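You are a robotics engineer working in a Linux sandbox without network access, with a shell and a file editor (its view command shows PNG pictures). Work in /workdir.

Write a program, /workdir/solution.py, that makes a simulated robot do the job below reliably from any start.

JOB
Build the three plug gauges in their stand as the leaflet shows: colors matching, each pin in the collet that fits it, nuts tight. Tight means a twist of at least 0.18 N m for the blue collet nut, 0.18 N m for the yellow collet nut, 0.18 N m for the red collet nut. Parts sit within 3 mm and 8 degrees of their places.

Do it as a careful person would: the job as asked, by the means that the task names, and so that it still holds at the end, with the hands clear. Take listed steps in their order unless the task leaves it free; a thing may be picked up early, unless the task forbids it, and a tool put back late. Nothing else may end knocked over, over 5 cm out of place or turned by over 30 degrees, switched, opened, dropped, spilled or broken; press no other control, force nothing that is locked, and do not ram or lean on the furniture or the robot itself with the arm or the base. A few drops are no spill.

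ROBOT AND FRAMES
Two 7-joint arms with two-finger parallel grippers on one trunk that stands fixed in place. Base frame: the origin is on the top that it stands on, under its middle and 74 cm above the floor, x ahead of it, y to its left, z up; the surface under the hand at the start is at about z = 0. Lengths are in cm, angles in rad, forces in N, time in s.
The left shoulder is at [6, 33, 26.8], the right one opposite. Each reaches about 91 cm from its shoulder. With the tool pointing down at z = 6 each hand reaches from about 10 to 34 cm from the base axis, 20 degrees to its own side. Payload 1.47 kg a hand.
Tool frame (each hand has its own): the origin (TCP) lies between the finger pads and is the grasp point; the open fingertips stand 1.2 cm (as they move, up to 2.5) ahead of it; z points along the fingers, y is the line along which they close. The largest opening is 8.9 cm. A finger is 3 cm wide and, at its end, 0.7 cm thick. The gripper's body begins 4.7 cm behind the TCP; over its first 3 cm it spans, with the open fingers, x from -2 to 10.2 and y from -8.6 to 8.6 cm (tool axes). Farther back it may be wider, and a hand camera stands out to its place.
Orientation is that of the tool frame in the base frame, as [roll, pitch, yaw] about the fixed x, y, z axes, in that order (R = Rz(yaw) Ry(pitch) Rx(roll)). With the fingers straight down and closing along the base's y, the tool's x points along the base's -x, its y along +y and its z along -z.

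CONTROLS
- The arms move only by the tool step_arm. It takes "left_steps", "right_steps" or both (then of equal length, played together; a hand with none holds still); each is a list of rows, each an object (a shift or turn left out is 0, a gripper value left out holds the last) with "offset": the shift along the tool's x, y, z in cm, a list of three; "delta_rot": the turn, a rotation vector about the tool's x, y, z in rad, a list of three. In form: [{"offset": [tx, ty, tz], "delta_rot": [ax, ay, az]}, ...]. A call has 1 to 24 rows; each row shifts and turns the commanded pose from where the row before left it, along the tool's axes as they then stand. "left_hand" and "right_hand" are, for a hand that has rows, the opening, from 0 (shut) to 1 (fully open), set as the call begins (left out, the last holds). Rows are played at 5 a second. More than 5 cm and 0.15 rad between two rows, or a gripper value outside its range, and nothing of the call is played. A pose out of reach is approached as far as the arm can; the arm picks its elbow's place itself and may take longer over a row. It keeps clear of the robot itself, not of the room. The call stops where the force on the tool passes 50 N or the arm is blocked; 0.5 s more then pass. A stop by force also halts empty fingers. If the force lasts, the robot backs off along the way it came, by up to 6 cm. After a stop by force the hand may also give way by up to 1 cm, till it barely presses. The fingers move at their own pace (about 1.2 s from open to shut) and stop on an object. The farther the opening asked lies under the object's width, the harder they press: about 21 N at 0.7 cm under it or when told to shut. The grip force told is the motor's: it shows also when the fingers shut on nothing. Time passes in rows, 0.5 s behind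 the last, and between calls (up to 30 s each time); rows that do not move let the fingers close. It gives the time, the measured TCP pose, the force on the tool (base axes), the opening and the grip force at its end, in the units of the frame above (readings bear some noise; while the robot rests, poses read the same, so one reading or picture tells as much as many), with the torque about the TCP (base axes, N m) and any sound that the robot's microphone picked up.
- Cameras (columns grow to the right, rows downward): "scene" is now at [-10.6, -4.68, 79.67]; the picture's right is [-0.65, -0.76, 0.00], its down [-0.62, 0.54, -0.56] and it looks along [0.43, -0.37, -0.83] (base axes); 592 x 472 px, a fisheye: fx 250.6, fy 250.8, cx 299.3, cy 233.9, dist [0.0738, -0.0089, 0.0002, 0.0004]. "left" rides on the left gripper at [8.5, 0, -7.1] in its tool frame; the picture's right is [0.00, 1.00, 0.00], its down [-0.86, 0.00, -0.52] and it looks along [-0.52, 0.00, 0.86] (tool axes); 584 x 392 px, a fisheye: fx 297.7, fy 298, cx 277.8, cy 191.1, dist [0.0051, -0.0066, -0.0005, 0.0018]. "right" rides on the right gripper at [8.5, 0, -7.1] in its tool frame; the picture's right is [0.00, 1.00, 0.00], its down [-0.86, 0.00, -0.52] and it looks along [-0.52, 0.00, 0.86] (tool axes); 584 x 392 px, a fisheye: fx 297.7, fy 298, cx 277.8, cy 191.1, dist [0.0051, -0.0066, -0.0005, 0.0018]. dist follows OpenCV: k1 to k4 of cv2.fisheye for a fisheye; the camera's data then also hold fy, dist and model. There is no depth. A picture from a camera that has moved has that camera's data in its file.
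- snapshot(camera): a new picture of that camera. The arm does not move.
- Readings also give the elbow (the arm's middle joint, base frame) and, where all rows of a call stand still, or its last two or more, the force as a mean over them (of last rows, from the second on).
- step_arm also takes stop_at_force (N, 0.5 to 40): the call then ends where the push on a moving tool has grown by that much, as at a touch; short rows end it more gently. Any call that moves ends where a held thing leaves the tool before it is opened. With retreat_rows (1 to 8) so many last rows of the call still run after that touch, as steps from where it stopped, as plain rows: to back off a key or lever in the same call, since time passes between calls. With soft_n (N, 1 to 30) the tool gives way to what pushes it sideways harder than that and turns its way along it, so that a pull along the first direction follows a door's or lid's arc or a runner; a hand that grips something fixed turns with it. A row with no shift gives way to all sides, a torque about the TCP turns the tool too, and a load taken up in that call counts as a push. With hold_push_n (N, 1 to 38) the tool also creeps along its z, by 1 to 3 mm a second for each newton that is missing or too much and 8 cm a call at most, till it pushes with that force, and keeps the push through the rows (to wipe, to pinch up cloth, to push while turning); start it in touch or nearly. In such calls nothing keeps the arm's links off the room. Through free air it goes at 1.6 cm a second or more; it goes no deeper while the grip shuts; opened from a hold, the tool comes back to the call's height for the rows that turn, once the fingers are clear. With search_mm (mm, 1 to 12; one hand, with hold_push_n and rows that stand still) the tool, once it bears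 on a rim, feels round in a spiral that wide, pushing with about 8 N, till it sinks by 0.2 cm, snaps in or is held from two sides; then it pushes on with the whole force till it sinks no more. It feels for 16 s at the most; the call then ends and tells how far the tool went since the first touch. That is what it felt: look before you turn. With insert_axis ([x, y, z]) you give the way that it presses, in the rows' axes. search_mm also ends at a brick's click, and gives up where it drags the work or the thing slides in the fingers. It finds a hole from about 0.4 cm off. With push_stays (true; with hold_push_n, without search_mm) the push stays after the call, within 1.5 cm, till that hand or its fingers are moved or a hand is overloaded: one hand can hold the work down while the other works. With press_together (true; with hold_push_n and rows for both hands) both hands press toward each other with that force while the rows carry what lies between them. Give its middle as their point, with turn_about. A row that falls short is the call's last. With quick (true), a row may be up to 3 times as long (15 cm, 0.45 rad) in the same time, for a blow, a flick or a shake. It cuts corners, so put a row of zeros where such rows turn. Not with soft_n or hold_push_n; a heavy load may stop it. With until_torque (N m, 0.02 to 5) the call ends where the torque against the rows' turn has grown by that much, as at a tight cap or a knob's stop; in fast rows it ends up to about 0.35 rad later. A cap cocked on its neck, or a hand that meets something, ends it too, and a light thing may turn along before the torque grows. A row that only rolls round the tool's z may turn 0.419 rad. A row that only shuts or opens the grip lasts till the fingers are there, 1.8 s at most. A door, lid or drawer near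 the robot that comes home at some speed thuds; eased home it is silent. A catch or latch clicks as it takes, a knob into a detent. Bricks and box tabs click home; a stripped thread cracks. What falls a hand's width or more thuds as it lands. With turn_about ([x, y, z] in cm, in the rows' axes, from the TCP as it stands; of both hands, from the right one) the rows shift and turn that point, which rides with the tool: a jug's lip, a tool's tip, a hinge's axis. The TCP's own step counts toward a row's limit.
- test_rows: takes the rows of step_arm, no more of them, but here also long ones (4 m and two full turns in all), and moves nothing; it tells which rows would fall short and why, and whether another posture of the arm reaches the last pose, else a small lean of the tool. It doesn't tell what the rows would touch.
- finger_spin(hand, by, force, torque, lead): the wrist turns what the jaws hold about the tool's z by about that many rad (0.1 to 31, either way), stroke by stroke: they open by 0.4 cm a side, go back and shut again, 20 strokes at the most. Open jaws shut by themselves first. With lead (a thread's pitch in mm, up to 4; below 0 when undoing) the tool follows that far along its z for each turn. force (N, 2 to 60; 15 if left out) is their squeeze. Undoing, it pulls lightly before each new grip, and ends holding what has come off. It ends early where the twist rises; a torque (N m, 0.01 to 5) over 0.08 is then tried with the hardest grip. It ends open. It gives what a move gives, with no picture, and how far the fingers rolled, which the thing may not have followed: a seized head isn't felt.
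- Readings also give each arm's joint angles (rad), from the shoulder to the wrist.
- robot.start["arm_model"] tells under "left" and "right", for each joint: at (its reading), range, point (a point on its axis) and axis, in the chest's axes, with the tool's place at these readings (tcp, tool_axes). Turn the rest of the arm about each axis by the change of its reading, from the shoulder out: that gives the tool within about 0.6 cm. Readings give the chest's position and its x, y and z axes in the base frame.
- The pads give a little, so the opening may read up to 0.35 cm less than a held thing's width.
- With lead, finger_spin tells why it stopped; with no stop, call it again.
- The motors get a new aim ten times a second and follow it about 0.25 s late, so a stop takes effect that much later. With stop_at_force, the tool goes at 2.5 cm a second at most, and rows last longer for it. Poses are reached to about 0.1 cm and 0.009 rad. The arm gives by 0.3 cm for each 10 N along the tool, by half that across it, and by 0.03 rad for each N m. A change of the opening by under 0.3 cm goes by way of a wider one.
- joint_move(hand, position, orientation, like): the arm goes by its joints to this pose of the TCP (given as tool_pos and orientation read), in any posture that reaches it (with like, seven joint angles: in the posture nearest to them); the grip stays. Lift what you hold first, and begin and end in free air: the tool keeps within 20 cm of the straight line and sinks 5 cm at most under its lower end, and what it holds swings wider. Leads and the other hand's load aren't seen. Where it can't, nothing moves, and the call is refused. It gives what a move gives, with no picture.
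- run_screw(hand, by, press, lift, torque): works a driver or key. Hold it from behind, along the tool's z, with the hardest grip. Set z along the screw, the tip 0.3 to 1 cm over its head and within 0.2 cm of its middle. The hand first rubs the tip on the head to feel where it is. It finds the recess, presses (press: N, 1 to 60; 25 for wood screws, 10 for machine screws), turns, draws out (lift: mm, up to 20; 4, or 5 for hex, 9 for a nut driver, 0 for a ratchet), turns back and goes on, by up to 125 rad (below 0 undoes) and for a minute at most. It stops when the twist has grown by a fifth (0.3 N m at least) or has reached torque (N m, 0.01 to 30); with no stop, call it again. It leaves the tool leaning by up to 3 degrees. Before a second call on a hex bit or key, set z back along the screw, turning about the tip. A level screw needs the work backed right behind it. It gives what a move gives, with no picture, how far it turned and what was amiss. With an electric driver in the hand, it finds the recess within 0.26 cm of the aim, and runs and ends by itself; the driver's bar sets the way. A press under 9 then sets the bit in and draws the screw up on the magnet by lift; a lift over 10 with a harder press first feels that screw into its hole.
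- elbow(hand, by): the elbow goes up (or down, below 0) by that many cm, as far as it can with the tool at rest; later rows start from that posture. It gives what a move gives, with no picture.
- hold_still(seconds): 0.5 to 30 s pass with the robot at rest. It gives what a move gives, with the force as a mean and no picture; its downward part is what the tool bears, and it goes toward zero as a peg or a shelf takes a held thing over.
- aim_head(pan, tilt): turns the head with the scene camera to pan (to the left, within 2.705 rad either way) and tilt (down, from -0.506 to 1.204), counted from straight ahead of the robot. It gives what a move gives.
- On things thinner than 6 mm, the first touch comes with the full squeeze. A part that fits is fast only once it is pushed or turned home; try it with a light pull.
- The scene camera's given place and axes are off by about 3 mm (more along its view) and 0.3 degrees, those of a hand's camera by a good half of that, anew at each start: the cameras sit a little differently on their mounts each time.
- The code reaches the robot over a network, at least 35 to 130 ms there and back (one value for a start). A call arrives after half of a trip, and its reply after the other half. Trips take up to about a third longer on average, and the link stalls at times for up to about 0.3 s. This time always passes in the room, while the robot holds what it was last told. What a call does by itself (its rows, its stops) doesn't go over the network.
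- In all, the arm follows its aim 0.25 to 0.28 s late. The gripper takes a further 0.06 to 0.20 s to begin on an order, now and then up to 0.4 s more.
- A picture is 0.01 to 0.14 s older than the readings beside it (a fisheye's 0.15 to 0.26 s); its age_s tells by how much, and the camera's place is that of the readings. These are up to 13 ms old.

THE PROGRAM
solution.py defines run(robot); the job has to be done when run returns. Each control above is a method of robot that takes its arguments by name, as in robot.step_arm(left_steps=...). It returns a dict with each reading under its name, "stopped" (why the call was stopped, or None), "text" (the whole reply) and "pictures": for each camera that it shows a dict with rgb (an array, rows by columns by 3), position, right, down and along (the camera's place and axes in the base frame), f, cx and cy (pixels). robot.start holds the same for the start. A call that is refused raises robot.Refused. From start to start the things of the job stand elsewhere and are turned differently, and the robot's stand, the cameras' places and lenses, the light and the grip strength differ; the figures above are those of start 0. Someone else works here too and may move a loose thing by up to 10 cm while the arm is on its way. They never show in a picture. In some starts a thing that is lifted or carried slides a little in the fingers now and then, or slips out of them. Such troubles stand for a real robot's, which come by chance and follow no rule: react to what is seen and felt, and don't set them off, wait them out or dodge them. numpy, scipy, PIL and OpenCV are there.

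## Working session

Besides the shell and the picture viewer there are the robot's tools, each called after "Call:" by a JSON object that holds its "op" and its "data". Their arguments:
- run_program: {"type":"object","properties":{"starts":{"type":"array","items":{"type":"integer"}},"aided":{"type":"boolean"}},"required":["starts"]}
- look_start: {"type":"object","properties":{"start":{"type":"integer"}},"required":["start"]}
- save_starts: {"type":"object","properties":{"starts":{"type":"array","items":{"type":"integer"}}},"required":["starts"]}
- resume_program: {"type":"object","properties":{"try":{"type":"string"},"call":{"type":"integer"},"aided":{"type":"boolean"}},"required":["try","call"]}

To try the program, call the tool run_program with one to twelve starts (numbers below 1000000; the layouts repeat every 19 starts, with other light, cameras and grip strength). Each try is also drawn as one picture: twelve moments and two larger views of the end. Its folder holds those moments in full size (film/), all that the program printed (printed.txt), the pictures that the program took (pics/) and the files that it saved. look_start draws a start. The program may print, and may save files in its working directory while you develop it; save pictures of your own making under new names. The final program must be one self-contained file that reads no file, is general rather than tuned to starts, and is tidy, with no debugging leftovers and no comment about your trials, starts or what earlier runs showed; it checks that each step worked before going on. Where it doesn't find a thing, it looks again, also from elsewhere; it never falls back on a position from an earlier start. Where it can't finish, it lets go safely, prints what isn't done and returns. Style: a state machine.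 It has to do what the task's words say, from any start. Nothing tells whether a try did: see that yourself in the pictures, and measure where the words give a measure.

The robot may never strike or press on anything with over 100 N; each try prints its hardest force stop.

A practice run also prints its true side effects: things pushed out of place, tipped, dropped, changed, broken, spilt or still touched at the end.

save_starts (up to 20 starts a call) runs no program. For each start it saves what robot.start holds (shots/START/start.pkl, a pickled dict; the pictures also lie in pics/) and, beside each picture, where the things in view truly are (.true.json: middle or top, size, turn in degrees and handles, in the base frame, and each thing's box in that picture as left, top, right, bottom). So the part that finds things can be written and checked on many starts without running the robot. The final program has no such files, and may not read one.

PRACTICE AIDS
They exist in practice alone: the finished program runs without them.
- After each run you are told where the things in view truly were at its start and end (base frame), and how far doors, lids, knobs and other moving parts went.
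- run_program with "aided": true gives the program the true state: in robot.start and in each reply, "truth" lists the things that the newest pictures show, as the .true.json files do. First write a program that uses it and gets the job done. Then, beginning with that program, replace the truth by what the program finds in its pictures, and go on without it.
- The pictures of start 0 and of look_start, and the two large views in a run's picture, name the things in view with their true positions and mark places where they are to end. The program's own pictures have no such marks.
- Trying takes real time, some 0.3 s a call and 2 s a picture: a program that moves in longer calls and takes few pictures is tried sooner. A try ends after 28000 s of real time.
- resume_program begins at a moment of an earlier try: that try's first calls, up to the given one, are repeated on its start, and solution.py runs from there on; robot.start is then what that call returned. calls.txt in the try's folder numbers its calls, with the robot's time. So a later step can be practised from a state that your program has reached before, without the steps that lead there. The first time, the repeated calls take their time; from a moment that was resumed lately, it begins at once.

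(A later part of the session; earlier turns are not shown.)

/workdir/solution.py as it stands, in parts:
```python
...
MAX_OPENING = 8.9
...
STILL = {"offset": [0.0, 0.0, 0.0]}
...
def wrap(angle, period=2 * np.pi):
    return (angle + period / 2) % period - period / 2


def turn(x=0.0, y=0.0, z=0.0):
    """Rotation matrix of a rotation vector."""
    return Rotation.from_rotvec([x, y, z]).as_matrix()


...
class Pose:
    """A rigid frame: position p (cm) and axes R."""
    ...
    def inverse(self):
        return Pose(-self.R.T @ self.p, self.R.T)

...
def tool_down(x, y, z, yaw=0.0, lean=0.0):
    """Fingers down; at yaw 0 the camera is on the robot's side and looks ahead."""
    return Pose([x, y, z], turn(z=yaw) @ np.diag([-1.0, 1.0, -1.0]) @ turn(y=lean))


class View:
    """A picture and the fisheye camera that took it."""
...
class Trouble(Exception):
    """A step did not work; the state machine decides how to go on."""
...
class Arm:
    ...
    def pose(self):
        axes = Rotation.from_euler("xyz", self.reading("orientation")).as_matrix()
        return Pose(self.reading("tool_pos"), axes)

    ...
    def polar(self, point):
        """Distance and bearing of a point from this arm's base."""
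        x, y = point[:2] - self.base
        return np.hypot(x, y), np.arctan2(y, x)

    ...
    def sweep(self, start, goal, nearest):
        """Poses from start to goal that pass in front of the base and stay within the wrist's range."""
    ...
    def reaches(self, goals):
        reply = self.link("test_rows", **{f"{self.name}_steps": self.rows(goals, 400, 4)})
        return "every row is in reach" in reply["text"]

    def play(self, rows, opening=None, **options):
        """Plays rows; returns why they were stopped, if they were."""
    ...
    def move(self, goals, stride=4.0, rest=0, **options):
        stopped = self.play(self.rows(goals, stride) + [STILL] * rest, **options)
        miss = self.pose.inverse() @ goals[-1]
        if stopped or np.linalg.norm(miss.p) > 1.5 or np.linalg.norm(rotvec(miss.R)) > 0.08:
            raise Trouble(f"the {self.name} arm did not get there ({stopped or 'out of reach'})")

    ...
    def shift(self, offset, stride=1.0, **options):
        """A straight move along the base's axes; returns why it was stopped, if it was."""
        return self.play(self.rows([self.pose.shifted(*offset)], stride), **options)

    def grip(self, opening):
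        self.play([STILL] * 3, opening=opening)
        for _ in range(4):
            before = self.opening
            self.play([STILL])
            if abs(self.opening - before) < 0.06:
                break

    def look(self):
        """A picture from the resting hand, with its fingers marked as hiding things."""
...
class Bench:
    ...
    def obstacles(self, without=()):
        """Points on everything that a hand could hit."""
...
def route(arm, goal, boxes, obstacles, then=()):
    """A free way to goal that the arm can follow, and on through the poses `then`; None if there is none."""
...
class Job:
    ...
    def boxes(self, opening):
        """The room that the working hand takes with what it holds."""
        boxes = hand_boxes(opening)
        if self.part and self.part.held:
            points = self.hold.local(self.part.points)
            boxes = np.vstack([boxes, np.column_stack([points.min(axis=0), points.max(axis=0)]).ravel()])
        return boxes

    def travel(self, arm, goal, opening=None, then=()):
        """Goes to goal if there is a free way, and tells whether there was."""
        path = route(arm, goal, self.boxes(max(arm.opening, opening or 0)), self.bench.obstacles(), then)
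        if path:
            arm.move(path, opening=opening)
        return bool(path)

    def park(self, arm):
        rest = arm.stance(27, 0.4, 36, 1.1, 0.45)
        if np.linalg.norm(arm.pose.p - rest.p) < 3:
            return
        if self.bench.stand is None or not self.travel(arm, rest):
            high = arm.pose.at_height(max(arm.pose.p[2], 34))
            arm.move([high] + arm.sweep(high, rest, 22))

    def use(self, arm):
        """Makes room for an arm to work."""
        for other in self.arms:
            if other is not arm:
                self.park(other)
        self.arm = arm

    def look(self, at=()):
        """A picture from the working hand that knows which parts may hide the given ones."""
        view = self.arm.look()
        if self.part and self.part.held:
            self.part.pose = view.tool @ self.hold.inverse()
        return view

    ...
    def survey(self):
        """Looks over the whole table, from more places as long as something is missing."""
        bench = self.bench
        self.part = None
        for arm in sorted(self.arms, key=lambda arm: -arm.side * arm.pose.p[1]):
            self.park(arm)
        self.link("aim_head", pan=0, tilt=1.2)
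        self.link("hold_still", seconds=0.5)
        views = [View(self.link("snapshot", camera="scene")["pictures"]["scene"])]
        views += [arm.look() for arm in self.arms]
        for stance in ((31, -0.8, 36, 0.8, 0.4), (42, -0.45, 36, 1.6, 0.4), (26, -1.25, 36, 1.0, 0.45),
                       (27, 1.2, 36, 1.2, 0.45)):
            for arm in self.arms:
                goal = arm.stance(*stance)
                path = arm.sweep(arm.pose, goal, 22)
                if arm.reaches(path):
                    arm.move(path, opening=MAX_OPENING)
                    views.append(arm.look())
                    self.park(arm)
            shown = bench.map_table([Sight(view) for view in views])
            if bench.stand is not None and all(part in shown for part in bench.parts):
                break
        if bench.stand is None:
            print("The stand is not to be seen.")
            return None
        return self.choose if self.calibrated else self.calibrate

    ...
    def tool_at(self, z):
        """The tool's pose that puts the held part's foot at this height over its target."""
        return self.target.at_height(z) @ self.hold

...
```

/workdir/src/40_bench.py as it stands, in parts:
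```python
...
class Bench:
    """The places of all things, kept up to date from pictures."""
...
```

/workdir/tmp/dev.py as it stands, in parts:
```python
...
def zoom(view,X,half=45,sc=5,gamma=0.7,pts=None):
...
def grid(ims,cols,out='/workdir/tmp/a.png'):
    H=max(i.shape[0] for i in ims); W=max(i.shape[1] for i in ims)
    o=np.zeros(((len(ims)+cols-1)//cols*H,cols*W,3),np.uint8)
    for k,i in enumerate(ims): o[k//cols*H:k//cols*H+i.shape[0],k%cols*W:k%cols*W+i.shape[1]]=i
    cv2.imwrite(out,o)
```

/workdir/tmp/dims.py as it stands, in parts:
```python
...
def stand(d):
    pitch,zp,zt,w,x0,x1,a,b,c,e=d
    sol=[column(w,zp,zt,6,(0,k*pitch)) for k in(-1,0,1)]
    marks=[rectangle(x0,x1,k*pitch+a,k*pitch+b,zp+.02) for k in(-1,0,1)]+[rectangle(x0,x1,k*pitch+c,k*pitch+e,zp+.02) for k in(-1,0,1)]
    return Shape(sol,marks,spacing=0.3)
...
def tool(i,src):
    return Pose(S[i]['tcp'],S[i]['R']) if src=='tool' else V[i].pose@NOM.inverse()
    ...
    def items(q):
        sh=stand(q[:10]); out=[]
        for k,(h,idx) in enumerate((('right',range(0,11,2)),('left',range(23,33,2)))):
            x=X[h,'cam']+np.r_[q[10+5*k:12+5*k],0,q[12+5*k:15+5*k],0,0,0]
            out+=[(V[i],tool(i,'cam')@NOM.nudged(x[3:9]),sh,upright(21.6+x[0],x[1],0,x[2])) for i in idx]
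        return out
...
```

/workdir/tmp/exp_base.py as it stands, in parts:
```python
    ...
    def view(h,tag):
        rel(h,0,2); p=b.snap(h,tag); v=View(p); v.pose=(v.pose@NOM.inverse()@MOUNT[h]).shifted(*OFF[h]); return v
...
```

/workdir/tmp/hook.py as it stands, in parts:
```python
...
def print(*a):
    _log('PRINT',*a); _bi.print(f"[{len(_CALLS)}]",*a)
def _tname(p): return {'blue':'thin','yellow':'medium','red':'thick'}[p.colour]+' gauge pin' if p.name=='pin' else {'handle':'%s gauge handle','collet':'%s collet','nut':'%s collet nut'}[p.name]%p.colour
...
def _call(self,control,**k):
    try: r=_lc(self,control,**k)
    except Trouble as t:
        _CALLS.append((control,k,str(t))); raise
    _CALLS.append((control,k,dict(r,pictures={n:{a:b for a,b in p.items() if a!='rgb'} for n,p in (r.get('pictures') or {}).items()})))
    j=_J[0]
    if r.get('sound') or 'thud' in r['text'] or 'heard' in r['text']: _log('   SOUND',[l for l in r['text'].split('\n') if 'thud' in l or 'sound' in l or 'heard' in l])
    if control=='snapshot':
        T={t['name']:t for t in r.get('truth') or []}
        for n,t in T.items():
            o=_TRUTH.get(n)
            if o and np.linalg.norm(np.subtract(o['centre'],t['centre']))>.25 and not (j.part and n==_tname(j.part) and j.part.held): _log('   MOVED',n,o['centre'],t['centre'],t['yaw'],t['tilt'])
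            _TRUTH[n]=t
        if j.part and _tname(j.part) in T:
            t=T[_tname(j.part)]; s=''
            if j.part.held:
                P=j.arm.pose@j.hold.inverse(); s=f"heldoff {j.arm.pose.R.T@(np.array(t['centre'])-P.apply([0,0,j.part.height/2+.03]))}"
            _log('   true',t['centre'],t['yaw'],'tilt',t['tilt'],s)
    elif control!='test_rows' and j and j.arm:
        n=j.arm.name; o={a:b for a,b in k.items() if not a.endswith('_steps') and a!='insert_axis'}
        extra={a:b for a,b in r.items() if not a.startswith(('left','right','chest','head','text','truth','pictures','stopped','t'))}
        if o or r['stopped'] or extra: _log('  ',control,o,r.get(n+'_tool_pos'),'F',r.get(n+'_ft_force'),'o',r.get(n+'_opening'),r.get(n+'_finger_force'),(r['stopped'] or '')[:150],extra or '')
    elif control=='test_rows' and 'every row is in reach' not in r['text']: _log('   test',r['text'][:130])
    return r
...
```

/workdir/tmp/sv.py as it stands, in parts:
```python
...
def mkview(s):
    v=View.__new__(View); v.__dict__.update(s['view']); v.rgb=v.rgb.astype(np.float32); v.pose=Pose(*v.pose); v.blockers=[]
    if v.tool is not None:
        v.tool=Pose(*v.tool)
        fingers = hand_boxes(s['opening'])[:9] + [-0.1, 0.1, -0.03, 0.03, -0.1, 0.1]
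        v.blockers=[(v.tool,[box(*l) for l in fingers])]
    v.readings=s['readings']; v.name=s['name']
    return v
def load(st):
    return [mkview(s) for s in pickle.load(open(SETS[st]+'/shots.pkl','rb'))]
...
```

```bash
cd /workdir && python3 - <<'E'
import pickle
s,c=pickle.load(open('runs/014_start46/calls.pkl','rb'))
for x in c[160:210]:
    if x[0]=='snapshot':
        for t in x[2].get('truth') or []:
            if t['name']=='red gauge handle': print(t); break
        else: continue
        break
print(s['arm_model']['right'])
E
cat tmp/dev.py; cat tmp/t11.py | head -40; cat tmp/sv.py; cat tmp/layouts.py | head -30 | cut -c1-200
```

```text
{'name': 'red gauge handle', 'centre': [10.3, -5.2, 1.2], 'size': [2.4, 2.8, 8.2], 'yaw': 21.0, 'tilt': 90, 'foot_top_z': [0.0, 2.4]}
{'at': [1.10794, -0.41364, -0.43354, 2.15531, -0.17314, 1.36851, -2.39983], 'range': [[-3.05433, 3.05433], [-2.02458, 2.05949], [-3.05433, 3.05433], [-0.05236, 3.15905], [-3.05433, 3.05433], [-1.65806, 3.10669], [-3.05433, 3.05433]], 'point': [[6.0, -33.0, 0.0], [6.0, -33.0, 0.0], [0.74, -43.54, 26.83], [4.66, -40.62, 28.75], [31.42, -17.89, 29.34], [31.42, -17.89, 29.34], [37.02, -12.75, 19.64]], 'axis': [[0.0, 0.0, 1.0], [-0.8948, 0.4465, 0.0], [-0.1794, -0.3596, 0.9157], [-0.6403, 0.7494, 0.1688], [0.7219, 0.6621, -0.201], [-0.6759, 0.737, 0.0001], [-0.0001, 0.0, -1.0]], 'slides': [False, False, False, False, False, False, False], 'tcp': [37.02, -12.75, 4.66], 'tool_axes': [[-1.0, -0.0004, 0.0001], [-0.0004, 1.0, 0.0], [-0.0001, 0.0, -1.0]]}
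import glob,sys,pickle,numpy as np
np.set_printoptions(precision=3,suppress=True,linewidth=200)
for _f in sorted(glob.glob('/workdir/src/*.py')):
    exec(compile(open(_f).read(),_f,'exec'))
def zoom(view,X,half=45,sc=5,gamma=0.7,pts=None):
    u,v=view.project(np.array(X,float)); 
    M=np.array([[sc,0,(half-u)*sc],[0,sc,(half-v)*sc]],float)
    im=cv2.warpAffine(view.rgb,M,(2*half*sc,2*half*sc),flags=cv2.INTER_CUBIC)
    im=((np.clip(im,0,255)/255)**gamma*255).astype(np.uint8)[:,:,::-1].copy()
    if pts is not None:
        for q in pts: 
            a=M@np.r_[q,1]; cv2.circle(im,(int(a[0]*16),int(a[1]*16)),14,(0,255,0),-1,cv2.LINE_AA,4)
    return im[::-1,::-1].copy()
def grid(ims,cols,out='/workdir/tmp/a.png'):
    H=max(i.shape[0] for i in ims); W=max(i.shape[1] for i in ims)
    o=np.zeros(((len(ims)+cols-1)//cols*H,cols*W,3),np.uint8)
    for k,i in enumerate(ims): o[k//cols*H:k//cols*H+i.shape[0],k%cols*W:k%cols*W+i.shape[1]]=i
    cv2.imwrite(out,o)
exec(open('/workdir/tmp/sv.py').read())
import time
NAME={'handle':'%s gauge handle','collet':'%s collet','nut':'%s collet nut'}
def tname(p): return {'blue':'thin','yellow':'medium','red':'thick'}[p.colour]+' gauge pin' if p.name=='pin' else NAME[p.name]%p.colour
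if __name__=='__main__':
  ims=[]
  for st in SETS:
    V=load(st)[:5]; T=L[st%19]; t0=time.time()
    S=[Sight(v) for v in V]
    b=Bench([(6,33),(6,-33)]); b.map_table(S)
    e=[np.nan if p.pose is None else np.linalg.norm(p.pose.p[:2]-T[tname(p)]['centre'][:2]) for p in b.parts]
    print(st,np.round(e,1),list(b.sockets.values()),len(b.clutter),len(b.obstacles()),f'{time.time()-t0:.1f}s')
    im=np.zeros((231,441,3),np.uint8); im[b.top]=40
    O=b.obstacles(); O=O[np.argsort(O[:,2])]; c=np.round((O[:,:2]-CELLS[0,0,:2])/CELL).astype(int); ok=(c[:,0]>=0)&(c[:,0]<231)&(c[:,1]<441)
    im[c[ok,0],c[ok,1]]=cv2.applyColorMap(np.clip(O[ok,2]*20,0,255).astype(np.uint8)[:,None],cv2.COLORMAP_JET)[:,0]
    for n,r in(('mug',3.9),('calculator',1)):
        if n in T: q=(np.array(T[n]['centre'][:2])-CELLS[0,0,:2])/CELL; cv2.circle(im,(int(q[1]),int(q[0])),int(r/CELL),(255,255,255))
    ims.append(im[::-1,::-1])
  grid(ims,4)
exec(open('/workdir/tmp/dev.py').read())
__n=__name__; __name__='x'; exec(open('/workdir/tmp/layouts.py').read()); __name__=__n
import re
SETS={int(re.search(r'start(\d+)',d).group(1)):d for d in sorted(glob.glob('/workdir/runs/01[0-2]_start*'))}
def mkview(s):
    v=View.__new__(View); v.__dict__.update(s['view']); v.rgb=v.rgb.astype(np.float32); v.pose=Pose(*v.pose); v.blockers=[]
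    if v.tool is not None:
        v.tool=Pose(*v.tool)
        fingers = hand_boxes(s['opening'])[:9] + [-0.1, 0.1, -0.03, 0.03, -0.1, 0.1]
        v.blockers=[(v.tool,[box(*l) for l in fingers])]
    v.readings=s['readings']; v.name=s['name']
    return v
def load(st):
    return [mkview(s) for s in pickle.load(open(SETS[st]+'/shots.pkl','rb'))]
def bgr(a): return np.clip(a,0,255).astype(np.uint8)[:,:,::-1].copy()
import json,glob,numpy as np
L={}
for s in range(19):
    T={}
    for f in glob.glob(f'shots/{s}/pics/*.true.json'):
        for t in json.load(open(f))['things']: T[t['name']]=t
    L[s]=T
if __name__=='__main__':
    names=sorted({n for T in L.values() for n in T})
    print(names)
    for s,T in L.items():
        print(s,'; '.join(f"{n.replace('gauge ','').replace('collet nut','nut')} {T[n]['centre'][0]:.0f},{T[n]['centre'][1]:.0f}"+(f" y{T[n]['yaw']:.0f}" if n in('leaflet','pin block') else '')+(f" TI
    for n in names: print(n,{tuple(T[n]['size']) for T in L.values() if n in T},{T[n]['centre'][2] for T in L.values() if n in T})
```

```bash
cd /workdir && cat > tmp/hook_drop.py <<'E'

# ---- drop experiment
_SHOTS=[]; _rng=np.random.default_rng(int(_bi.abs(hash(1))))
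def _save(view,tag,job,arm,**k):
    d={a:b for a,b in view.__dict__.items() if a not in('blockers',)}
    d['rgb']=d['rgb'].astype(np.uint8); d['pose']=(view.pose.p,view.pose.R); d['tool']=(view.tool.p,view.tool.R) if hasattr(view,'tool') else None
    _SHOTS.append(dict(view=d,tag=tag,opening=arm.opening if arm else 0,name=arm.name if arm else 'scene',readings=None,truth=copy.deepcopy(_TRUTH),**k))
def _sync(job):
    for p in job.bench.parts:
        t=_TRUTH.get(_tname(p))
        if t and not p.held and (t['tilt']>10 or getattr(p,'dropped',0)):
            R=turn(z=np.radians(t['yaw']))@turn(y=np.radians(t['tilt']))
            p.pose=Pose(np.array(t['centre'])-R[:,2]*p.height/2,R); p.seated=True; p.dropped=1
            job.bench.holes.pop(p.colour,None) if p.name=='pin' else 0
_oc=Job.carry
def _carry(self):
    part,arm=self.part,self.arm
    rng=np.random.default_rng(int(abs(self.bench.stand.p[1])*100)+self.bench.parts.index(part))
    if part.name=='handle' and rng.random()<.4: return _oc(self)
    path=route(arm,self.tool_at(part.mouth+4),self.boxes(arm.opening),self.bench.obstacles(),[])
    rows=arm.rows(path,4.0); n=int(rng.uniform(0.05,1.0)*len(rows))
    arm.play(rows[:n]+[])
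    at=(arm.pose@self.hold.inverse()).p
    arm.play(rows[n:n+3] or [STILL],opening=part.width+2)
    part.held=False; part.dropped=1
    self.link('hold_still',seconds=3)
    arm.shift([0,0,max(0,25-arm.pose.p[2])],stride=3)
    _TRUTH.pop(_tname(part),None)
    arm.look()
    if _tname(part) not in _TRUTH:
        self.park(arm); arm.look(); self.link('snapshot',camera='scene')
    t=_TRUTH.get(_tname(part))
    _bi.print(part,'from',at.round(0),'->',t and (t['centre'],t['yaw'],t['tilt']))
    part.seated=True; _sync(self)
    if t and t['centre'][2]>0:
        X=np.array(t['centre']); a=min(self.arms,key=lambda a:abs(a.polar(X)[0]-32)); self.use(a)
        for sw,z in ((1.2,17),(3.2,17),(5.0,17)):
            if self.travel(a,tool_down(*X[:2],z,a.polar(X)[1]+a.side*sw),6.0): _save(a.look(),'close',self,a,part=str(part))
    return self.choose
Job.carry=_carry
def _finish(self):
    for arm in self.arms: self.park(arm)
    self.link("hold_still", seconds=0.5)
    _save(View(self.link("snapshot", camera="scene")["pictures"]["scene"]),'survey',self,None)
    for arm in self.arms: _save(arm.look(),'survey',self,arm)
    for stance in ((31, -0.8, 36, 0.8, 0.4), (42, -0.45, 36, 1.6, 0.4), (26, -1.25, 36, 1.0, 0.45),(27, 1.2, 36, 1.2, 0.45)):
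        for arm in self.arms:
            path = arm.sweep(arm.pose, arm.stance(*stance), 22)
            if arm.reaches(path):
                arm.move(path, opening=MAX_OPENING); _save(arm.look(),'survey',self,arm); self.park(arm)
    b=self.bench
    _pickle.dump(dict(shots=_SHOTS,stand=(b.stand.p,b.stand.R),sockets=b.sockets,block=(b.block.p,b.block.R),leaflet=(b.leaflet.p,b.leaflet.R),top=b.top),open('drops.pkl','wb'))
Job.finish=_finish
def _choose(self):
    for p in self.bench.parts:
        if not p.seated and p.troubles<1:
            self.part=p; return self.approach
    self.part=None
    return self.finish
Job.choose=_choose
def _recover(self):
    if self.part: self.part.troubles+=1; self.part.held=False
    self.arm.grip(6); self.arm.shift([0,0,8]); _sync(self)
    return self.choose
Job.recover=_recover
def _locate(self):
    self.arm.look(); t=_TRUTH.get(_tname(self.part)); _sync(self)
    if self.part.seated: raise Trouble('knocked')
    self.part.pose=Pose([*t['centre'][:2],self.part.pose.p[2]],turn(z=np.radians(wrap(t['yaw']+30,60))) if self.part.sides else self.part.pose.R)
Job.locate=_locate
E
cat src/*.py tmp/hook.py tmp/hook_drop.py > solution.py; python3 -c "import ast;ast.parse(open('solution.py').read())"
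```

```text
(no output)
```

Call:
{"op": "run_program", "data": {"starts": [45,47,48,50], "aided": true}}

```text
start 45: the program ran to its end; ended at 691 s after 513 calls; force stops 0; side effects: none; picture: runs/015_start45/film.png
truly, at the start (base frame, cm): blue gauge handle middle [19.6, 26.5, 4.1], turned -155.0 degrees; blue collet middle [20.3, 4.3, 1.5], turned -145.0 degrees; thin gauge pin middle [43.3, -23.3, 3.7], turned -79.0 degrees; yellow gauge handle middle [16.3, -0.3, 4.1], turned -14.0 degrees; yellow collet middle [35.7, 12.6, 1.5], turned 50.0 degrees; medium gauge pin middle [41.5, -14.4, 3.7], turned -79.0 degrees; red gauge handle middle [27.9, 26.3, 4.1], turned -144.0 degrees; red collet middle [43.9, 4.9, 1.5], turned 10.0 degrees; thick gauge pin middle [42.4, -18.9, 3.7], turned -79.0 degrees; blue collet nut middle [31.9, -24.7, 1.2], turned 124.0 degrees; yellow collet nut middle [13.2, -7.1, 1.2], turned 22.0 degrees; red collet nut middle [42.5, -5.6, 1.2], turned 57.0 degrees; pin block middle [42.4, -18.9, 1.3], turned -79.0 degrees; leaflet middle [59.8, 2.1, 13.3], turned -90.0 degrees; mug middle [62.5, 40.0, 4.8], turned 50.0 degrees
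truly, at the end (base frame, cm): blue gauge handle middle [23.8, 12.1, 4.1], turned -54.0 degrees; blue collet middle [20.1, 5.4, 1.0], turned 58.0 degrees; thin gauge pin middle [35.6, 3.2, 0.4], turned -129.0 degrees; yellow gauge handle middle [13.0, -8.4, 1.2], turned -51.0 degrees; yellow collet middle [43.3, 10.0, 1.0], turned -66.0 degrees; medium gauge pin middle [40.7, -6.3, 1.7], turned -146.0 degrees; red gauge handle middle [37.4, -5.4, 1.2], turned -91.0 degrees; red collet middle [43.3, 4.2, 1.5], turned 4.0 degrees; thick gauge pin middle [35.7, -16.1, 0.6], turned 114.0 degrees; blue collet nut middle [34.8, -2.9, 1.5], turned -166.0 degrees; yellow collet nut middle [11.7, -5.2, 1.2], turned 32.0 degrees; red collet nut middle [42.6, -5.4, 1.2], turned 59.0 degrees; pin block middle [42.3, -18.9, 1.3], turned -78.0 degrees; mug middle [62.5, 40.0, 4.8], turned 50.0 degrees
blue handle from [24. 12. 13.] -> ([23.8, 12.1, 4.1], -54.0, 0)
yellow handle from [25. -4.  8.] -> ([25.1, -4.5, 7.9], 171.0, 0)
red handle from [27.  1. 18.] -> ([37.6, -5.4, 1.2], -170.0, 90)
blue collet from [21.  4.  7.] -> ([20.1, 5.4, 1.0], 58.0, 83)
yellow collet from [32.  6.  9.] -> ([43.3, 10.0, 1.0], -66.0, 83)
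red collet from [44.  5.  6.] -> ([43.3, 4.2, 1.5], 4.0, 0)
blue pin from [28.  1. 14.] -> ([33.0, 0.1, 0.4], 50.0, 90)
yellow pin from [ 39. -13.  13.] -> ([40.8, -6.4, 1.7], -147.0, 66)
red pin from [ 39. -18.   8.] -> ([35.7, -16.1, 0.6], 114.0, 90)
blue nut from [27. -2. 16.] -> ([34.9, -3.0, 1.5], -166.0, 90)
[436] approach (yellow nut): no arm can take it to its place
[454] grasp (red nut): the left arm did not get there (stopped in row 6 (left hand): the force on the tool changed by as much as was asked; the commanded pose now lies on the row's line, as far along as the tool got)
[513] Not done: yellow nut is not in its place; red nut is not in its place; blue nut is not tight; yellow nut is not tight; red nut is not tight

start 47: the program ran to its end; ended at 722 s after 548 calls; force stops 0; side effects: none; picture: runs/015_start47/film.png
truly, at the start (base frame, cm): blue gauge handle middle [32.5, 17.4, 4.1], turned -13.0 degrees; blue collet middle [19.5, 18.9, 1.5], turned -153.0 degrees; thin gauge pin middle [25.5, -36.1, 3.7], turned -96.0 degrees; yellow gauge handle middle [40.4, -4.1, 4.1], turned -89.0 degrees; yellow collet middle [6.0, 22.4, 1.5], turned -31.0 degrees; medium gauge pin middle [26.4, -27.1, 3.7], turned -96.0 degrees; red gauge handle middle [22.1, 27.0, 4.1], turned -29.0 degrees; red collet middle [30.6, 9.8, 1.5], turned -60.0 degrees; thick gauge pin middle [25.9, -31.6, 3.7], turned -96.0 degrees; blue collet nut middle [39.4, -37.0, 1.2], turned -54.0 degrees; yellow collet nut middle [38.5, -14.8, 1.2], turned 60.0 degrees; red collet nut middle [16.5, -21.2, 1.2], turned -15.0 degrees; leaflet middle [54.5, -6.2, 13.3], turned -89.0 degrees; pin block middle [25.9, -31.6, 1.3], turned -96.0 degrees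; mug middle [57.5, 45.0, 4.8], turned 50.0 degrees
truly, at the end (base frame, cm): blue gauge handle middle [28.7, 14.3, 4.1], turned 32.0 degrees; blue collet middle [19.0, 16.2, 1.5], turned 148.0 degrees; thin gauge pin middle [23.3, -17.0, 0.4], turned 27.0 degrees; yellow gauge handle middle [21.5, 0.0, 5.3], turned -90.0 degrees; yellow collet middle [43.4, -10.2, 0.9], turned -58.0 degrees; medium gauge pin middle [37.1, -10.5, 0.5], turned 22.0 degrees; red gauge handle middle [21.5, -8.0, 5.3], turned 29.0 degrees; red collet middle [48.0, 34.6, 1.0], turned 155.0 degrees; thick gauge pin middle [27.2, -19.9, 0.6], turned -69.0 degrees; blue collet nut middle [43.2, -4.0, 1.2], turned -99.0 degrees; yellow collet nut middle [21.5, 0.0, 10.0], turned 110.0 degrees; red collet nut middle [19.3, -18.8, 1.2], turned -52.0 degrees; pin block middle [26.0, -31.6, 1.3], turned -96.0 degrees; mug middle [57.5, 45.0, 4.8], turned 50.0 degrees; calculator middle [56.5, -42.0, 1.0], turned -104.0 degrees
blue handle from [29. 15.  6.] -> ([28.7, 14.3, 4.1], 32.0, 0)
yellow handle from [22.  0.  8.] -> ([21.5, 0.0, 5.3], -90.0, 0)
blue collet from [20. 19.  6.] -> ([19.0, 16.2, 1.5], 148.0, 180)
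yellow collet from [21. -0. 14.] -> ([43.4, -10.2, 0.9], -58.0, 83)
red collet from [23. -6. 14.] -> ([48.0, 34.6, 1.0], 155.0, 83)
blue pin from [ 25. -20.  13.] -> ([24.7, -19.4, 3.2], 44.0, 0)
yellow pin from [ 24. -13.  11.] -> ([25.0, -15.6, 1.2], 2.0, 103)
red pin from [ 26. -25.   9.] -> ([27.2, -19.9, 0.6], -69.0, 90)
blue nut from [24.  2. 16.] -> ([43.2, -4.0, 1.2], -99.0, 180)
yellow nut from [21.  0. 18.] -> ([21.5, 0.0, 10.0], 110.0, 0)
red nut from [ 17. -19.   7.] -> ([19.3, -18.8, 1.2], -52.0, 0)
[548] Not done: blue nut is not tight; yellow nut is not tight; red nut is not tight

start 48: the program ran to its end; ended at 705 s after 555 calls; force stops 0; side effects: none; picture: runs/015_start48/film.png
truly, at the start (base frame, cm): blue gauge handle middle [30.4, 23.9, 4.1], turned -26.0 degrees; blue collet middle [34.9, 6.0, 1.5], turned -93.0 degrees; thin gauge pin middle [29.0, -34.2, 3.7], turned -115.0 degrees; yellow gauge handle middle [14.6, 12.7, 4.1], turned -57.0 degrees; yellow collet middle [14.3, 17.5, 1.5], turned 38.0 degrees; medium gauge pin middle [32.8, -26.0, 3.7], turned -115.0 degrees; red gauge handle middle [28.9, 13.8, 4.1], turned 107.0 degrees; red collet middle [38.4, 26.2, 1.5], turned 125.0 degrees; thick gauge pin middle [30.9, -30.1, 3.7], turned -115.0 degrees; blue collet nut middle [40.2, -23.5, 1.2], turned 53.0 degrees; yellow collet nut middle [36.4, -12.9, 1.2], turned -20.0 degrees; red collet nut middle [25.6, -47.7, 1.2], turned 91.0 degrees; leaflet middle [60.3, 0.8, 13.3], turned -91.0 degrees; mug middle [62.5, 40.0, 4.8], turned 50.0 degrees; pin block middle [30.9, -30.1, 1.3], turned -115.0 degrees
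truly, at the end (base frame, cm): blue gauge handle middle [29.3, 28.7, 1.2], turned 77.0 degrees; blue collet middle [35.9, -4.4, 1.0], turned -33.0 degrees; thin gauge pin middle [23.9, -0.7, 1.6], turned -114.0 degrees; yellow gauge handle middle [31.8, -8.1, 1.9], turned 111.0 degrees; yellow collet middle [19.1, 9.0, 1.0], turned 26.0 degrees; medium gauge pin middle [26.5, -20.2, 0.5], turned -69.0 degrees; red gauge handle middle [26.8, -8.2, 5.0], turned -90.0 degrees; red collet middle [38.1, 25.0, 1.5], turned 123.0 degrees; thick gauge pin middle [31.2, -22.7, 0.6], turned -34.0 degrees; blue collet nut middle [48.6, -0.5, 1.2], turned 70.0 degrees; yellow collet nut middle [39.0, -11.8, 1.6], turned 134.0 degrees; red collet nut middle [23.7, -24.7, 1.2], turned -74.0 degrees; pin block middle [31.0, -30.2, 1.3], turned -117.0 degrees; mug middle [62.5, 40.0, 4.8], turned 50.0 degrees
blue handle from [29. 15. 13.] -> ([29.3, 28.7, 1.2], 77.0, 90)
yellow handle from [26. -4.  8.] -> ([31.8, -8.1, 1.9], 110.0, 102)
red handle from [27. -5.  7.] -> ([26.8, -8.2, 5.0], -90.0, 91)
blue collet from [34.  6.  7.] -> ([35.9, -4.4, 1.0], -33.0, 83)
yellow collet from [20.  8.  8.] -> ([19.1, 9.0, 1.0], 26.0, 83)
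red collet from [38. 26.  6.] -> ([38.1, 25.0, 1.5], 123.0, 0)
blue pin from [26. -3. 14.] -> ([25.1, -0.1, 1.6], 51.0, 90)
yellow pin from [ 32. -22.   8.] -> ([27.5, -21.3, 0.5], -86.0, 90)
red pin from [ 30. -28.   8.] -> ([30.9, -22.6, 0.6], -34.0, 90)
blue nut from [28. -1. 16.] -> ([48.6, -0.5, 1.2], 70.0, 0)
yellow nut from [ 33. -10.  10.] -> ([39.0, -11.8, 1.6], 134.0, 90)
red nut from [ 28. -29.  13.] -> ([23.7, -24.7, 1.2], -74.0, 0)
[555] Not done: blue nut is not tight; yellow nut is not tight; red nut is not tight

start 50: the program ran to its end; ended at 613 s after 457 calls; force stops 0; side effects: pg pin8 on the floor; picture: runs/015_start50/film.png
truly, at the start (base frame, cm): blue gauge handle middle [22.2, 31.7, 4.1], turned -166.0 degrees; blue collet middle [15.1, 16.2, 1.5], turned -15.0 degrees; thin gauge pin middle [37.5, -23.5, 3.7], turned -119.0 degrees; yellow gauge handle middle [38.7, 10.3, 4.1], turned -57.0 degrees; yellow collet middle [27.6, 26.8, 1.5], turned 61.0 degrees; medium gauge pin middle [41.8, -15.6, 3.7], turned -119.0 degrees; red gauge handle middle [37.9, -0.1, 4.1], turned 27.0 degrees; red collet middle [31.6, 10.5, 1.5], turned -111.0 degrees; thick gauge pin middle [39.7, -19.5, 3.7], turned -119.0 degrees; blue collet nut middle [36.5, -40.7, 1.2], turned -123.0 degrees; yellow collet nut middle [36.7, -5.9, 1.2], turned -35.0 degrees; red collet nut middle [25.3, -35.2, 1.2], turned -94.0 degrees; leaflet middle [59.9, 5.7, 13.3], turned -88.0 degrees; pin block middle [39.7, -19.5, 1.3], turned -119.0 degrees; mug middle [62.5, 40.0, 4.8], turned 50.0 degrees
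truly, at the end (base frame, cm): blue gauge handle middle [27.3, 17.2, 1.2], turned -124.0 degrees; blue collet middle [12.8, 13.4, 1.0], turned 115.0 degrees; yellow gauge handle middle [37.5, 11.0, 4.1], turned -77.0 degrees; yellow collet middle [23.8, 9.6, 1.0], turned 93.0 degrees; medium gauge pin middle [36.4, -11.7, 0.5], turned -132.0 degrees; red gauge handle middle [36.3, -8.1, 1.2], turned -141.0 degrees; red collet middle [36.1, 14.2, 1.5], turned 8.0 degrees; thick gauge pin middle [35.5, -14.3, 0.6], turned -157.0 degrees; blue collet nut middle [15.9, -22.7, 1.6], turned -79.0 degrees; yellow collet nut middle [36.9, -4.8, 1.2], turned -30.0 degrees; red collet nut middle [25.3, -35.3, 1.2], turned -94.0 degrees; pin block middle [39.7, -19.5, 1.3], turned -119.0 degrees; mug middle [62.5, 40.0, 4.8], turned 50.0 degrees
blue handle from [24. 19.  7.] -> ([27.3, 17.2, 1.2], -124.0, 90)
yellow handle from [38. 10.  6.] -> ([37.5, 11.0, 4.1], -77.0, 0)
red handle from [30. -8.  7.] -> ([36.2, -8.1, 1.2], -158.0, 90)
blue collet from [15. 16.  6.] -> ([15.4, 2.9, 1.0], -12.0, 83)
yellow collet from [27. 16. 10.] -> ([23.8, 9.6, 1.0], 93.0, 83)
blue pin from [28. -0. 14.] -> ([-15.2, 51.2, -73.6], -164.0, 90)
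yellow pin from [ 39. -14.   8.] -> ([35.9, -12.3, 0.5], 50.0, 90)
red pin from [ 37. -18.   8.] -> ([35.5, -14.3, 0.6], -157.0, 90)
blue nut from [28. -4. 16.] -> ([15.9, -22.7, 1.6], -79.0, 90)
[381] approach (yellow nut): no arm can take it to its place
[398] grasp (red nut): the fingers shut on 3.22 cm
[457] Not done: yellow nut is not in its place; red nut is not in its place; blue nut is not tight; yellow nut is not tight; red nut is not tight
```

```bash
cd /workdir
cat > tmp/dr.py <<'E'
exec(open('/workdir/tmp/sv.py').read())
def tname(p): return {'blue':'thin','yellow':'medium','red':'thick'}[p.colour]+' gauge pin' if p.name=='pin' else {'handle':'%s gauge handle','collet':'%s collet','nut':'%s collet nut'}[p.name]%p.colour
DR={int(re.search(r'start(\d+)',d).group(1)):pickle.load(open(d,'rb')) for d in sorted(glob.glob('/workdir/runs/*/drops.pkl'))}
def dbench(st):
    D=DR[st]; b=Bench([(6,33),(6,-33)]); b.stand=Pose(*D['stand']); b.block=Pose(*D['block']); b.leaflet=Pose(*D['leaflet']); b.sockets=D['sockets']; b.top=D['top']; return b
def closes(st):
    out={}
    for s in DR[st]['shots']:
        if s['tag']=='close': out.setdefault(s['part'],[]).append(s)
    return out
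PN={str(p):p for p in Bench([]).parts}
E
cat > tmp/t20.py <<'E'
exec(open('/workdir/tmp/dr.py').read())
ims=[]
for st in DR:
    for n,S in closes(st).items():
        if 'handle' in n: continue
        s=S[len(S)//2]; t=s['truth'][tname(PN[n])]
        im=zoom(mkview(s),t['centre'],half=50,sc=2,gamma=.8); cv2.putText(im,f"{st} {n} {t['tilt']}",(2,12),0,.45,(0,255,0),1); ims.append(im)
grid(ims,7)
E
python3 tmp/t20.py
```

```text
(no output)
```

View /workdir/tmp/a.png

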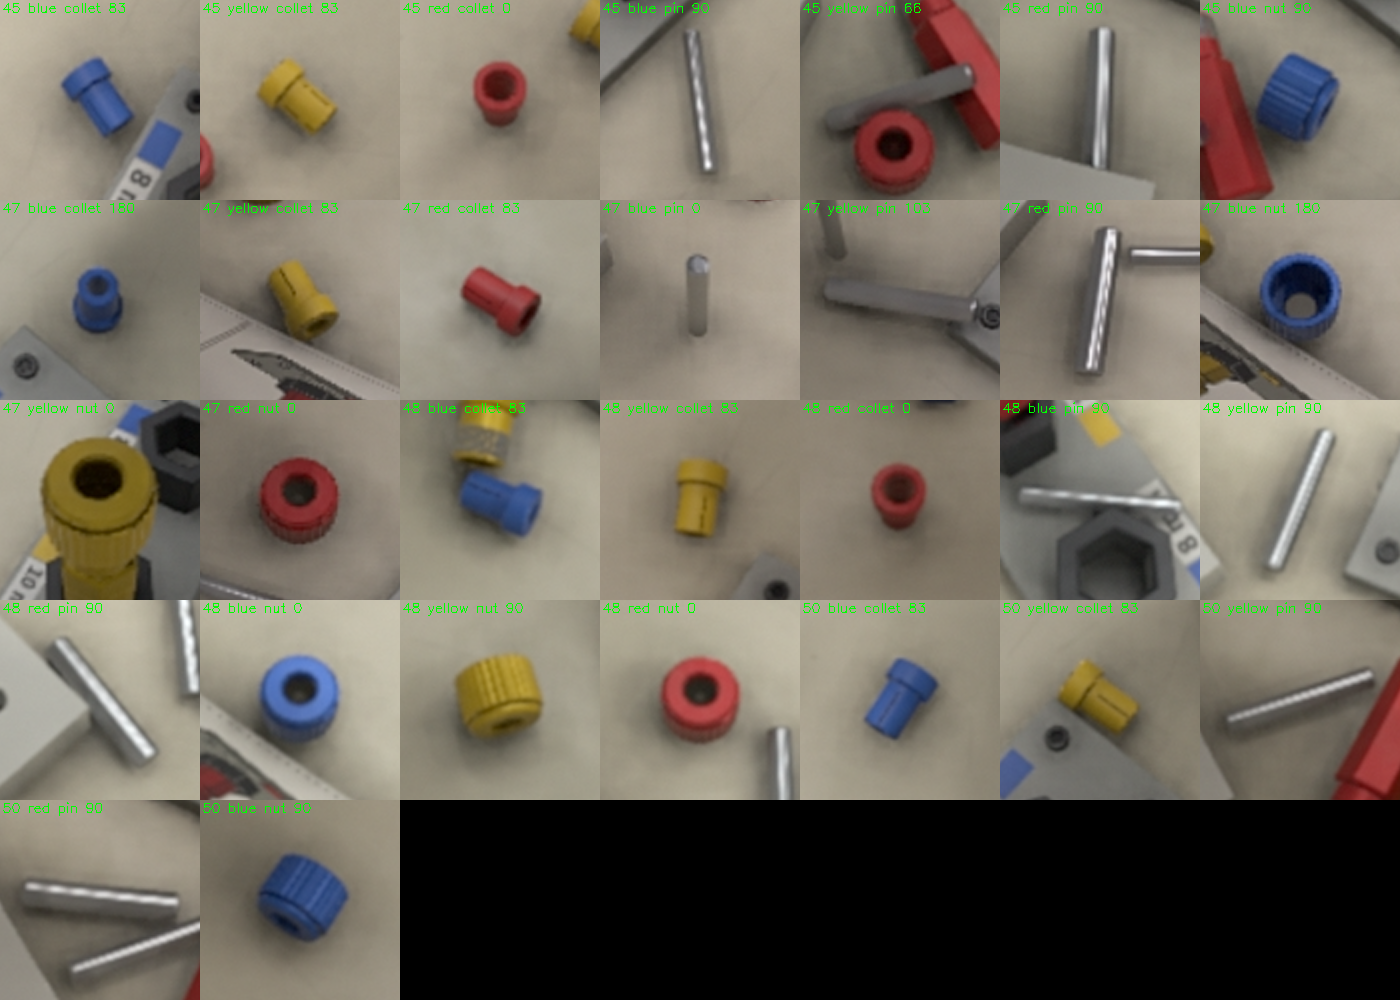

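```bash
cd /workdir && python3 - <<'E'
import pickle,numpy as np
np.set_printoptions(precision=2,suppress=True,linewidth=200)
for st in (49,39):
    s,c=pickle.load(open(f'runs/014_start{st}/calls.pkl','rb'))
    print(st, s['arm_model']['left']['at'], s['arm_model']['left']['axis'][:2],s['arm_model']['left']['range'][:2])
    last={}
    for i,(n,k,r) in enumerate(c[:260]):
        if isinstance(r,dict) and 'left_tool_pos' in r:
            for a in('left','right'):
                j=np.array(r[a+'_joint angles'])
                if a not in last or np.abs(j-last[a]).max()>.7:
                    last[a]=j
                    if a=='left' or st==39: print(i+1,a,np.array(r[a+'_tool_pos']).round(),j,np.array(r[a+'_elbow']).round())
E
grep -B14 "PRINT approach (blue collet)" runs/014_start39/log.txt | cut -c1-250
```

```text
49 [1.29172, 1.09921, -1.91829, 1.9443, 1.00339, 1.68773, 2.36946] [[0.0, 0.0, -1.0], [0.9613, 0.2755, 0.0]] [[-3.05433, 3.05433], [-2.02458, 2.05949]]
1 left [38. 40. 35.] [ 2.1   0.88 -2.58  2.33  0.43  1.37 -0.02] [-1. 15. 49.]
2 left [31. 44. 36.] [ 1.87  0.52 -2.74  2.1   0.45  1.91 -2.53] [ 5. 23. 54.]
40 left [27.  5. 20.] [ 2.71  1.03 -2.05  2.43  0.87  1.44 -2.98] [-14.  19.  44.]
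44 left [27.  5. 14.] [ 2.63  1.17 -1.9   2.5   1.07  1.43 -1.69] [-15.  16.  40.]
48 left [26.  5. 20.] [ 2.59  1.24 -2.06  2.41  0.99  1.63 -0.1 ] [-15.  15.  39.]
52 left [27.  5. 14.] [ 2.63  1.17 -1.89  2.5   1.08  1.43  1.32] [-15.  16.  40.]
57 left [35. 44. 18.] [ 2.23  0.57 -2.63  2.63  0.31  1.04 -0.62] [ 1. 22. 54.]
81 left [26. 13.  7.] [ 2.76  0.85 -1.87  2.79  1.02  1.02  0.03] [-12.  20.  47.]
108 left [27.  5. 14.] [ 2.9   0.66 -2.01  2.57  0.72  1.02 -1.73] [-8. 25. 51.]
126 left [31. 44. 36.] [ 1.95  0.52 -2.8   2.11  0.43  1.89 -2.5 ] [ 4. 23. 55.]
174 left [44. 19. 17.] [ 2.12  0.53 -1.85  2.33  0.59  1.06 -2.46] [ 3. 19. 53.]
190 left [26. 13. 18.] [ 2.59  1.33 -2.14  2.62  0.96  1.63 -0.12] [-15.  15.  37.]
248 left [31. 43. 36.] [ 1.93  0.52 -2.78  2.1   0.44  1.9  -2.5 ] [ 4. 23. 55.]
39 [0.67492, -0.26913, -0.25569, 2.2218, -0.07278, 1.18159, -2.68554] [[0.0, 0.0, -1.0], [0.6248, 0.7808, 0.0]] [[-3.05433, 3.05433], [-2.02458, 2.05949]]
1 left [31. 44. 36.] [ 0.14 -0.62 -0.59  2.14  0.08  1.72 -1.97] [-7. 38. 53.]
1 right [ 36. -15.  33.] [ 1.04 -0.49 -0.4   2.16 -0.18  1.44 -2.43] [  3. -42.  55.]
21 left [16. -0. 20.] [ 0.94 -0.41  0.31  2.5   0.15  1.04 -2.37] [ 1. 38. 55.]
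25 left [16. -0. 14.] [ 0.7  -0.33  0.57  2.59  0.23  0.84 -1.02] [ 0. 34. 56.]
29 left [16. -0. 20.] [ 0.41 -0.55  0.78  2.49  0.42  1.1   0.4 ] [-7. 34. 54.]
33 left [16. -0. 14.] [ 0.1  -0.65  1.13  2.56  0.69  1.02  1.61] [-10.  30.  51.]
37 left [30. 42. 35.] [ 0.79 -1.18 -0.79  2.23 -0.32  1.74 -1.27] [-9. 54. 41.]
44 right [17. -0. 14.] [ 1.01 -0.29  0.25  2.61  0.1   0.82 -0.92] [  3. -35.  57.]
48 right [16. -0. 20.] [ 0.78 -0.44  0.45  2.51  0.21  1.04  0.58] [ -2. -37.  55.]
52 right [17.  0. 14.] [ 0.5  -0.39  0.75  2.59  0.35  0.87  1.88] [ -2. -34.  55.]
62 right [10. 11. 18.] [ 0.61 -0.07  0.86  2.23  0.05  0.96  1.01] [  5. -29.  56.]
81 right [16.  8. 14.] [ 0.54 -0.05  0.78  2.36  0.05  0.82 -1.85] [  6. -29.  56.]
97 right [ 31. -44.  36.] [-0.07 -0.56 -0.46  2.14  0.15  1.74 -2.08] [ -6. -35.  54.]
108 left [ 17. -20.  18.] [ 0.6   0.39  0.87  1.83 -0.34  1.08  1.59] [16. 22. 53.]
130 left [16. -0. 14.] [ 0.37 -0.45  0.89  2.59  0.44  0.9  -0.12] [-4. 33. 54.]
148 left [31. 43. 36.] [ 0.5  -0.83 -0.77  2.15 -0.09  1.72 -1.71] [-9. 45. 49.]
151 right [ 1. 10. 24.] [-0.16 -1.35  1.1   2.05  1.14  1.87 -0.23] [-21. -24.  36.]
188 right [ 29. -40.  36.] [-0.06 -0.69 -0.39  2.24  0.15  1.72 -1.95] [ -9. -34.  52.]
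192 left [ 1. 10. 18.] [ 0.37 -1.71  0.89  2.71  0.99  1.96  1.55] [-23.  40.  26.]
199 left [ 1. 10.  6.] [ 1.16 -0.61  0.81  3.    0.69  0.71  2.1 ] [-3. 44. 53.]
208 left [17. -8. 14.] [ 1.14 -0.02  0.18  2.34  0.    0.82  0.28] [ 7. 29. 56.]
227 left [31. 44. 36.] [ 0.95 -1.24 -0.84  2.11 -0.39  1.86 -1.29] [-6. 57. 40.]
244 right [ 3. 14. 17.] [ 0.94  0.11  0.71  2.12 -0.1   0.95  1.93] [  7. -25.  56.]
253 right [ 29. -41.  35.] [ 1.13 -1.51 -0.74  2.23 -0.52  1.92 -0.91] [ -3. -61.  32.]
[235]    test right hand would fall short: row 13 (row 13: the arm would meet the other arm; short by 7.8 cm and 0.0 rad; another posture of the
[236]    test right hand would fall short: row 11, 12, 13 (row 11: the arm would meet the other arm; short by 1.7 cm and 0.017 rad; another post
[237]    test right hand would fall short: row 11, 12, 13 (row 11: the arm would meet the other arm; short by 1.8 cm and 0.017 rad; another post
[238]    test right hand would fall short: row 12, 13 (row 12: the arm would meet the other arm; short by 9.3 cm and 0.0 rad; another posture of
[239]    test right hand would fall short: row 12, 13 (row 12: the arm would meet the other arm; short by 9.1 cm and 0.0 rad; another posture of
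[240]    test right hand would fall short: row 11, 12, 13 (row 11: the arm would meet the other arm; short by 1.8 cm and 0.017 rad; another post
[241]    test right hand would fall short: row 12, 13 (row 12: the arm would meet the other arm; short by 9.1 cm and 0.0 rad; another posture of
[244]    step_arm {'right_hand': 0.4348314606741573} [2.91, 14.3, 17.0] F [-0.6, 0.1, -0.7] o 3.85 0.0  
[245]    step_arm {'right_hand': 0.4348314606741573} [1.37, 17.72, 16.62] F [0.5, -0.1, 0.3] o 3.85 0.2  
[245]    plan right [ 1.31 18.06  4.65] yaw 2.88 lean 0.00 place yaw -3.14
[247]    true [1.4, 17.9, 1.5] 40.0 tilt 0 
[247]    fit locate [ 0.09 -0.19  0.  ] sup 0.88 seen 1.00
[247]    fit locate [ 0.09 -0.19  0.  ] sup 0.88 seen 1.00
[247]    located [ 1.41 17.88  0.  ] -0 
[248] PRINT approach (blue collet): the right arm did not get there (out of reach)
```

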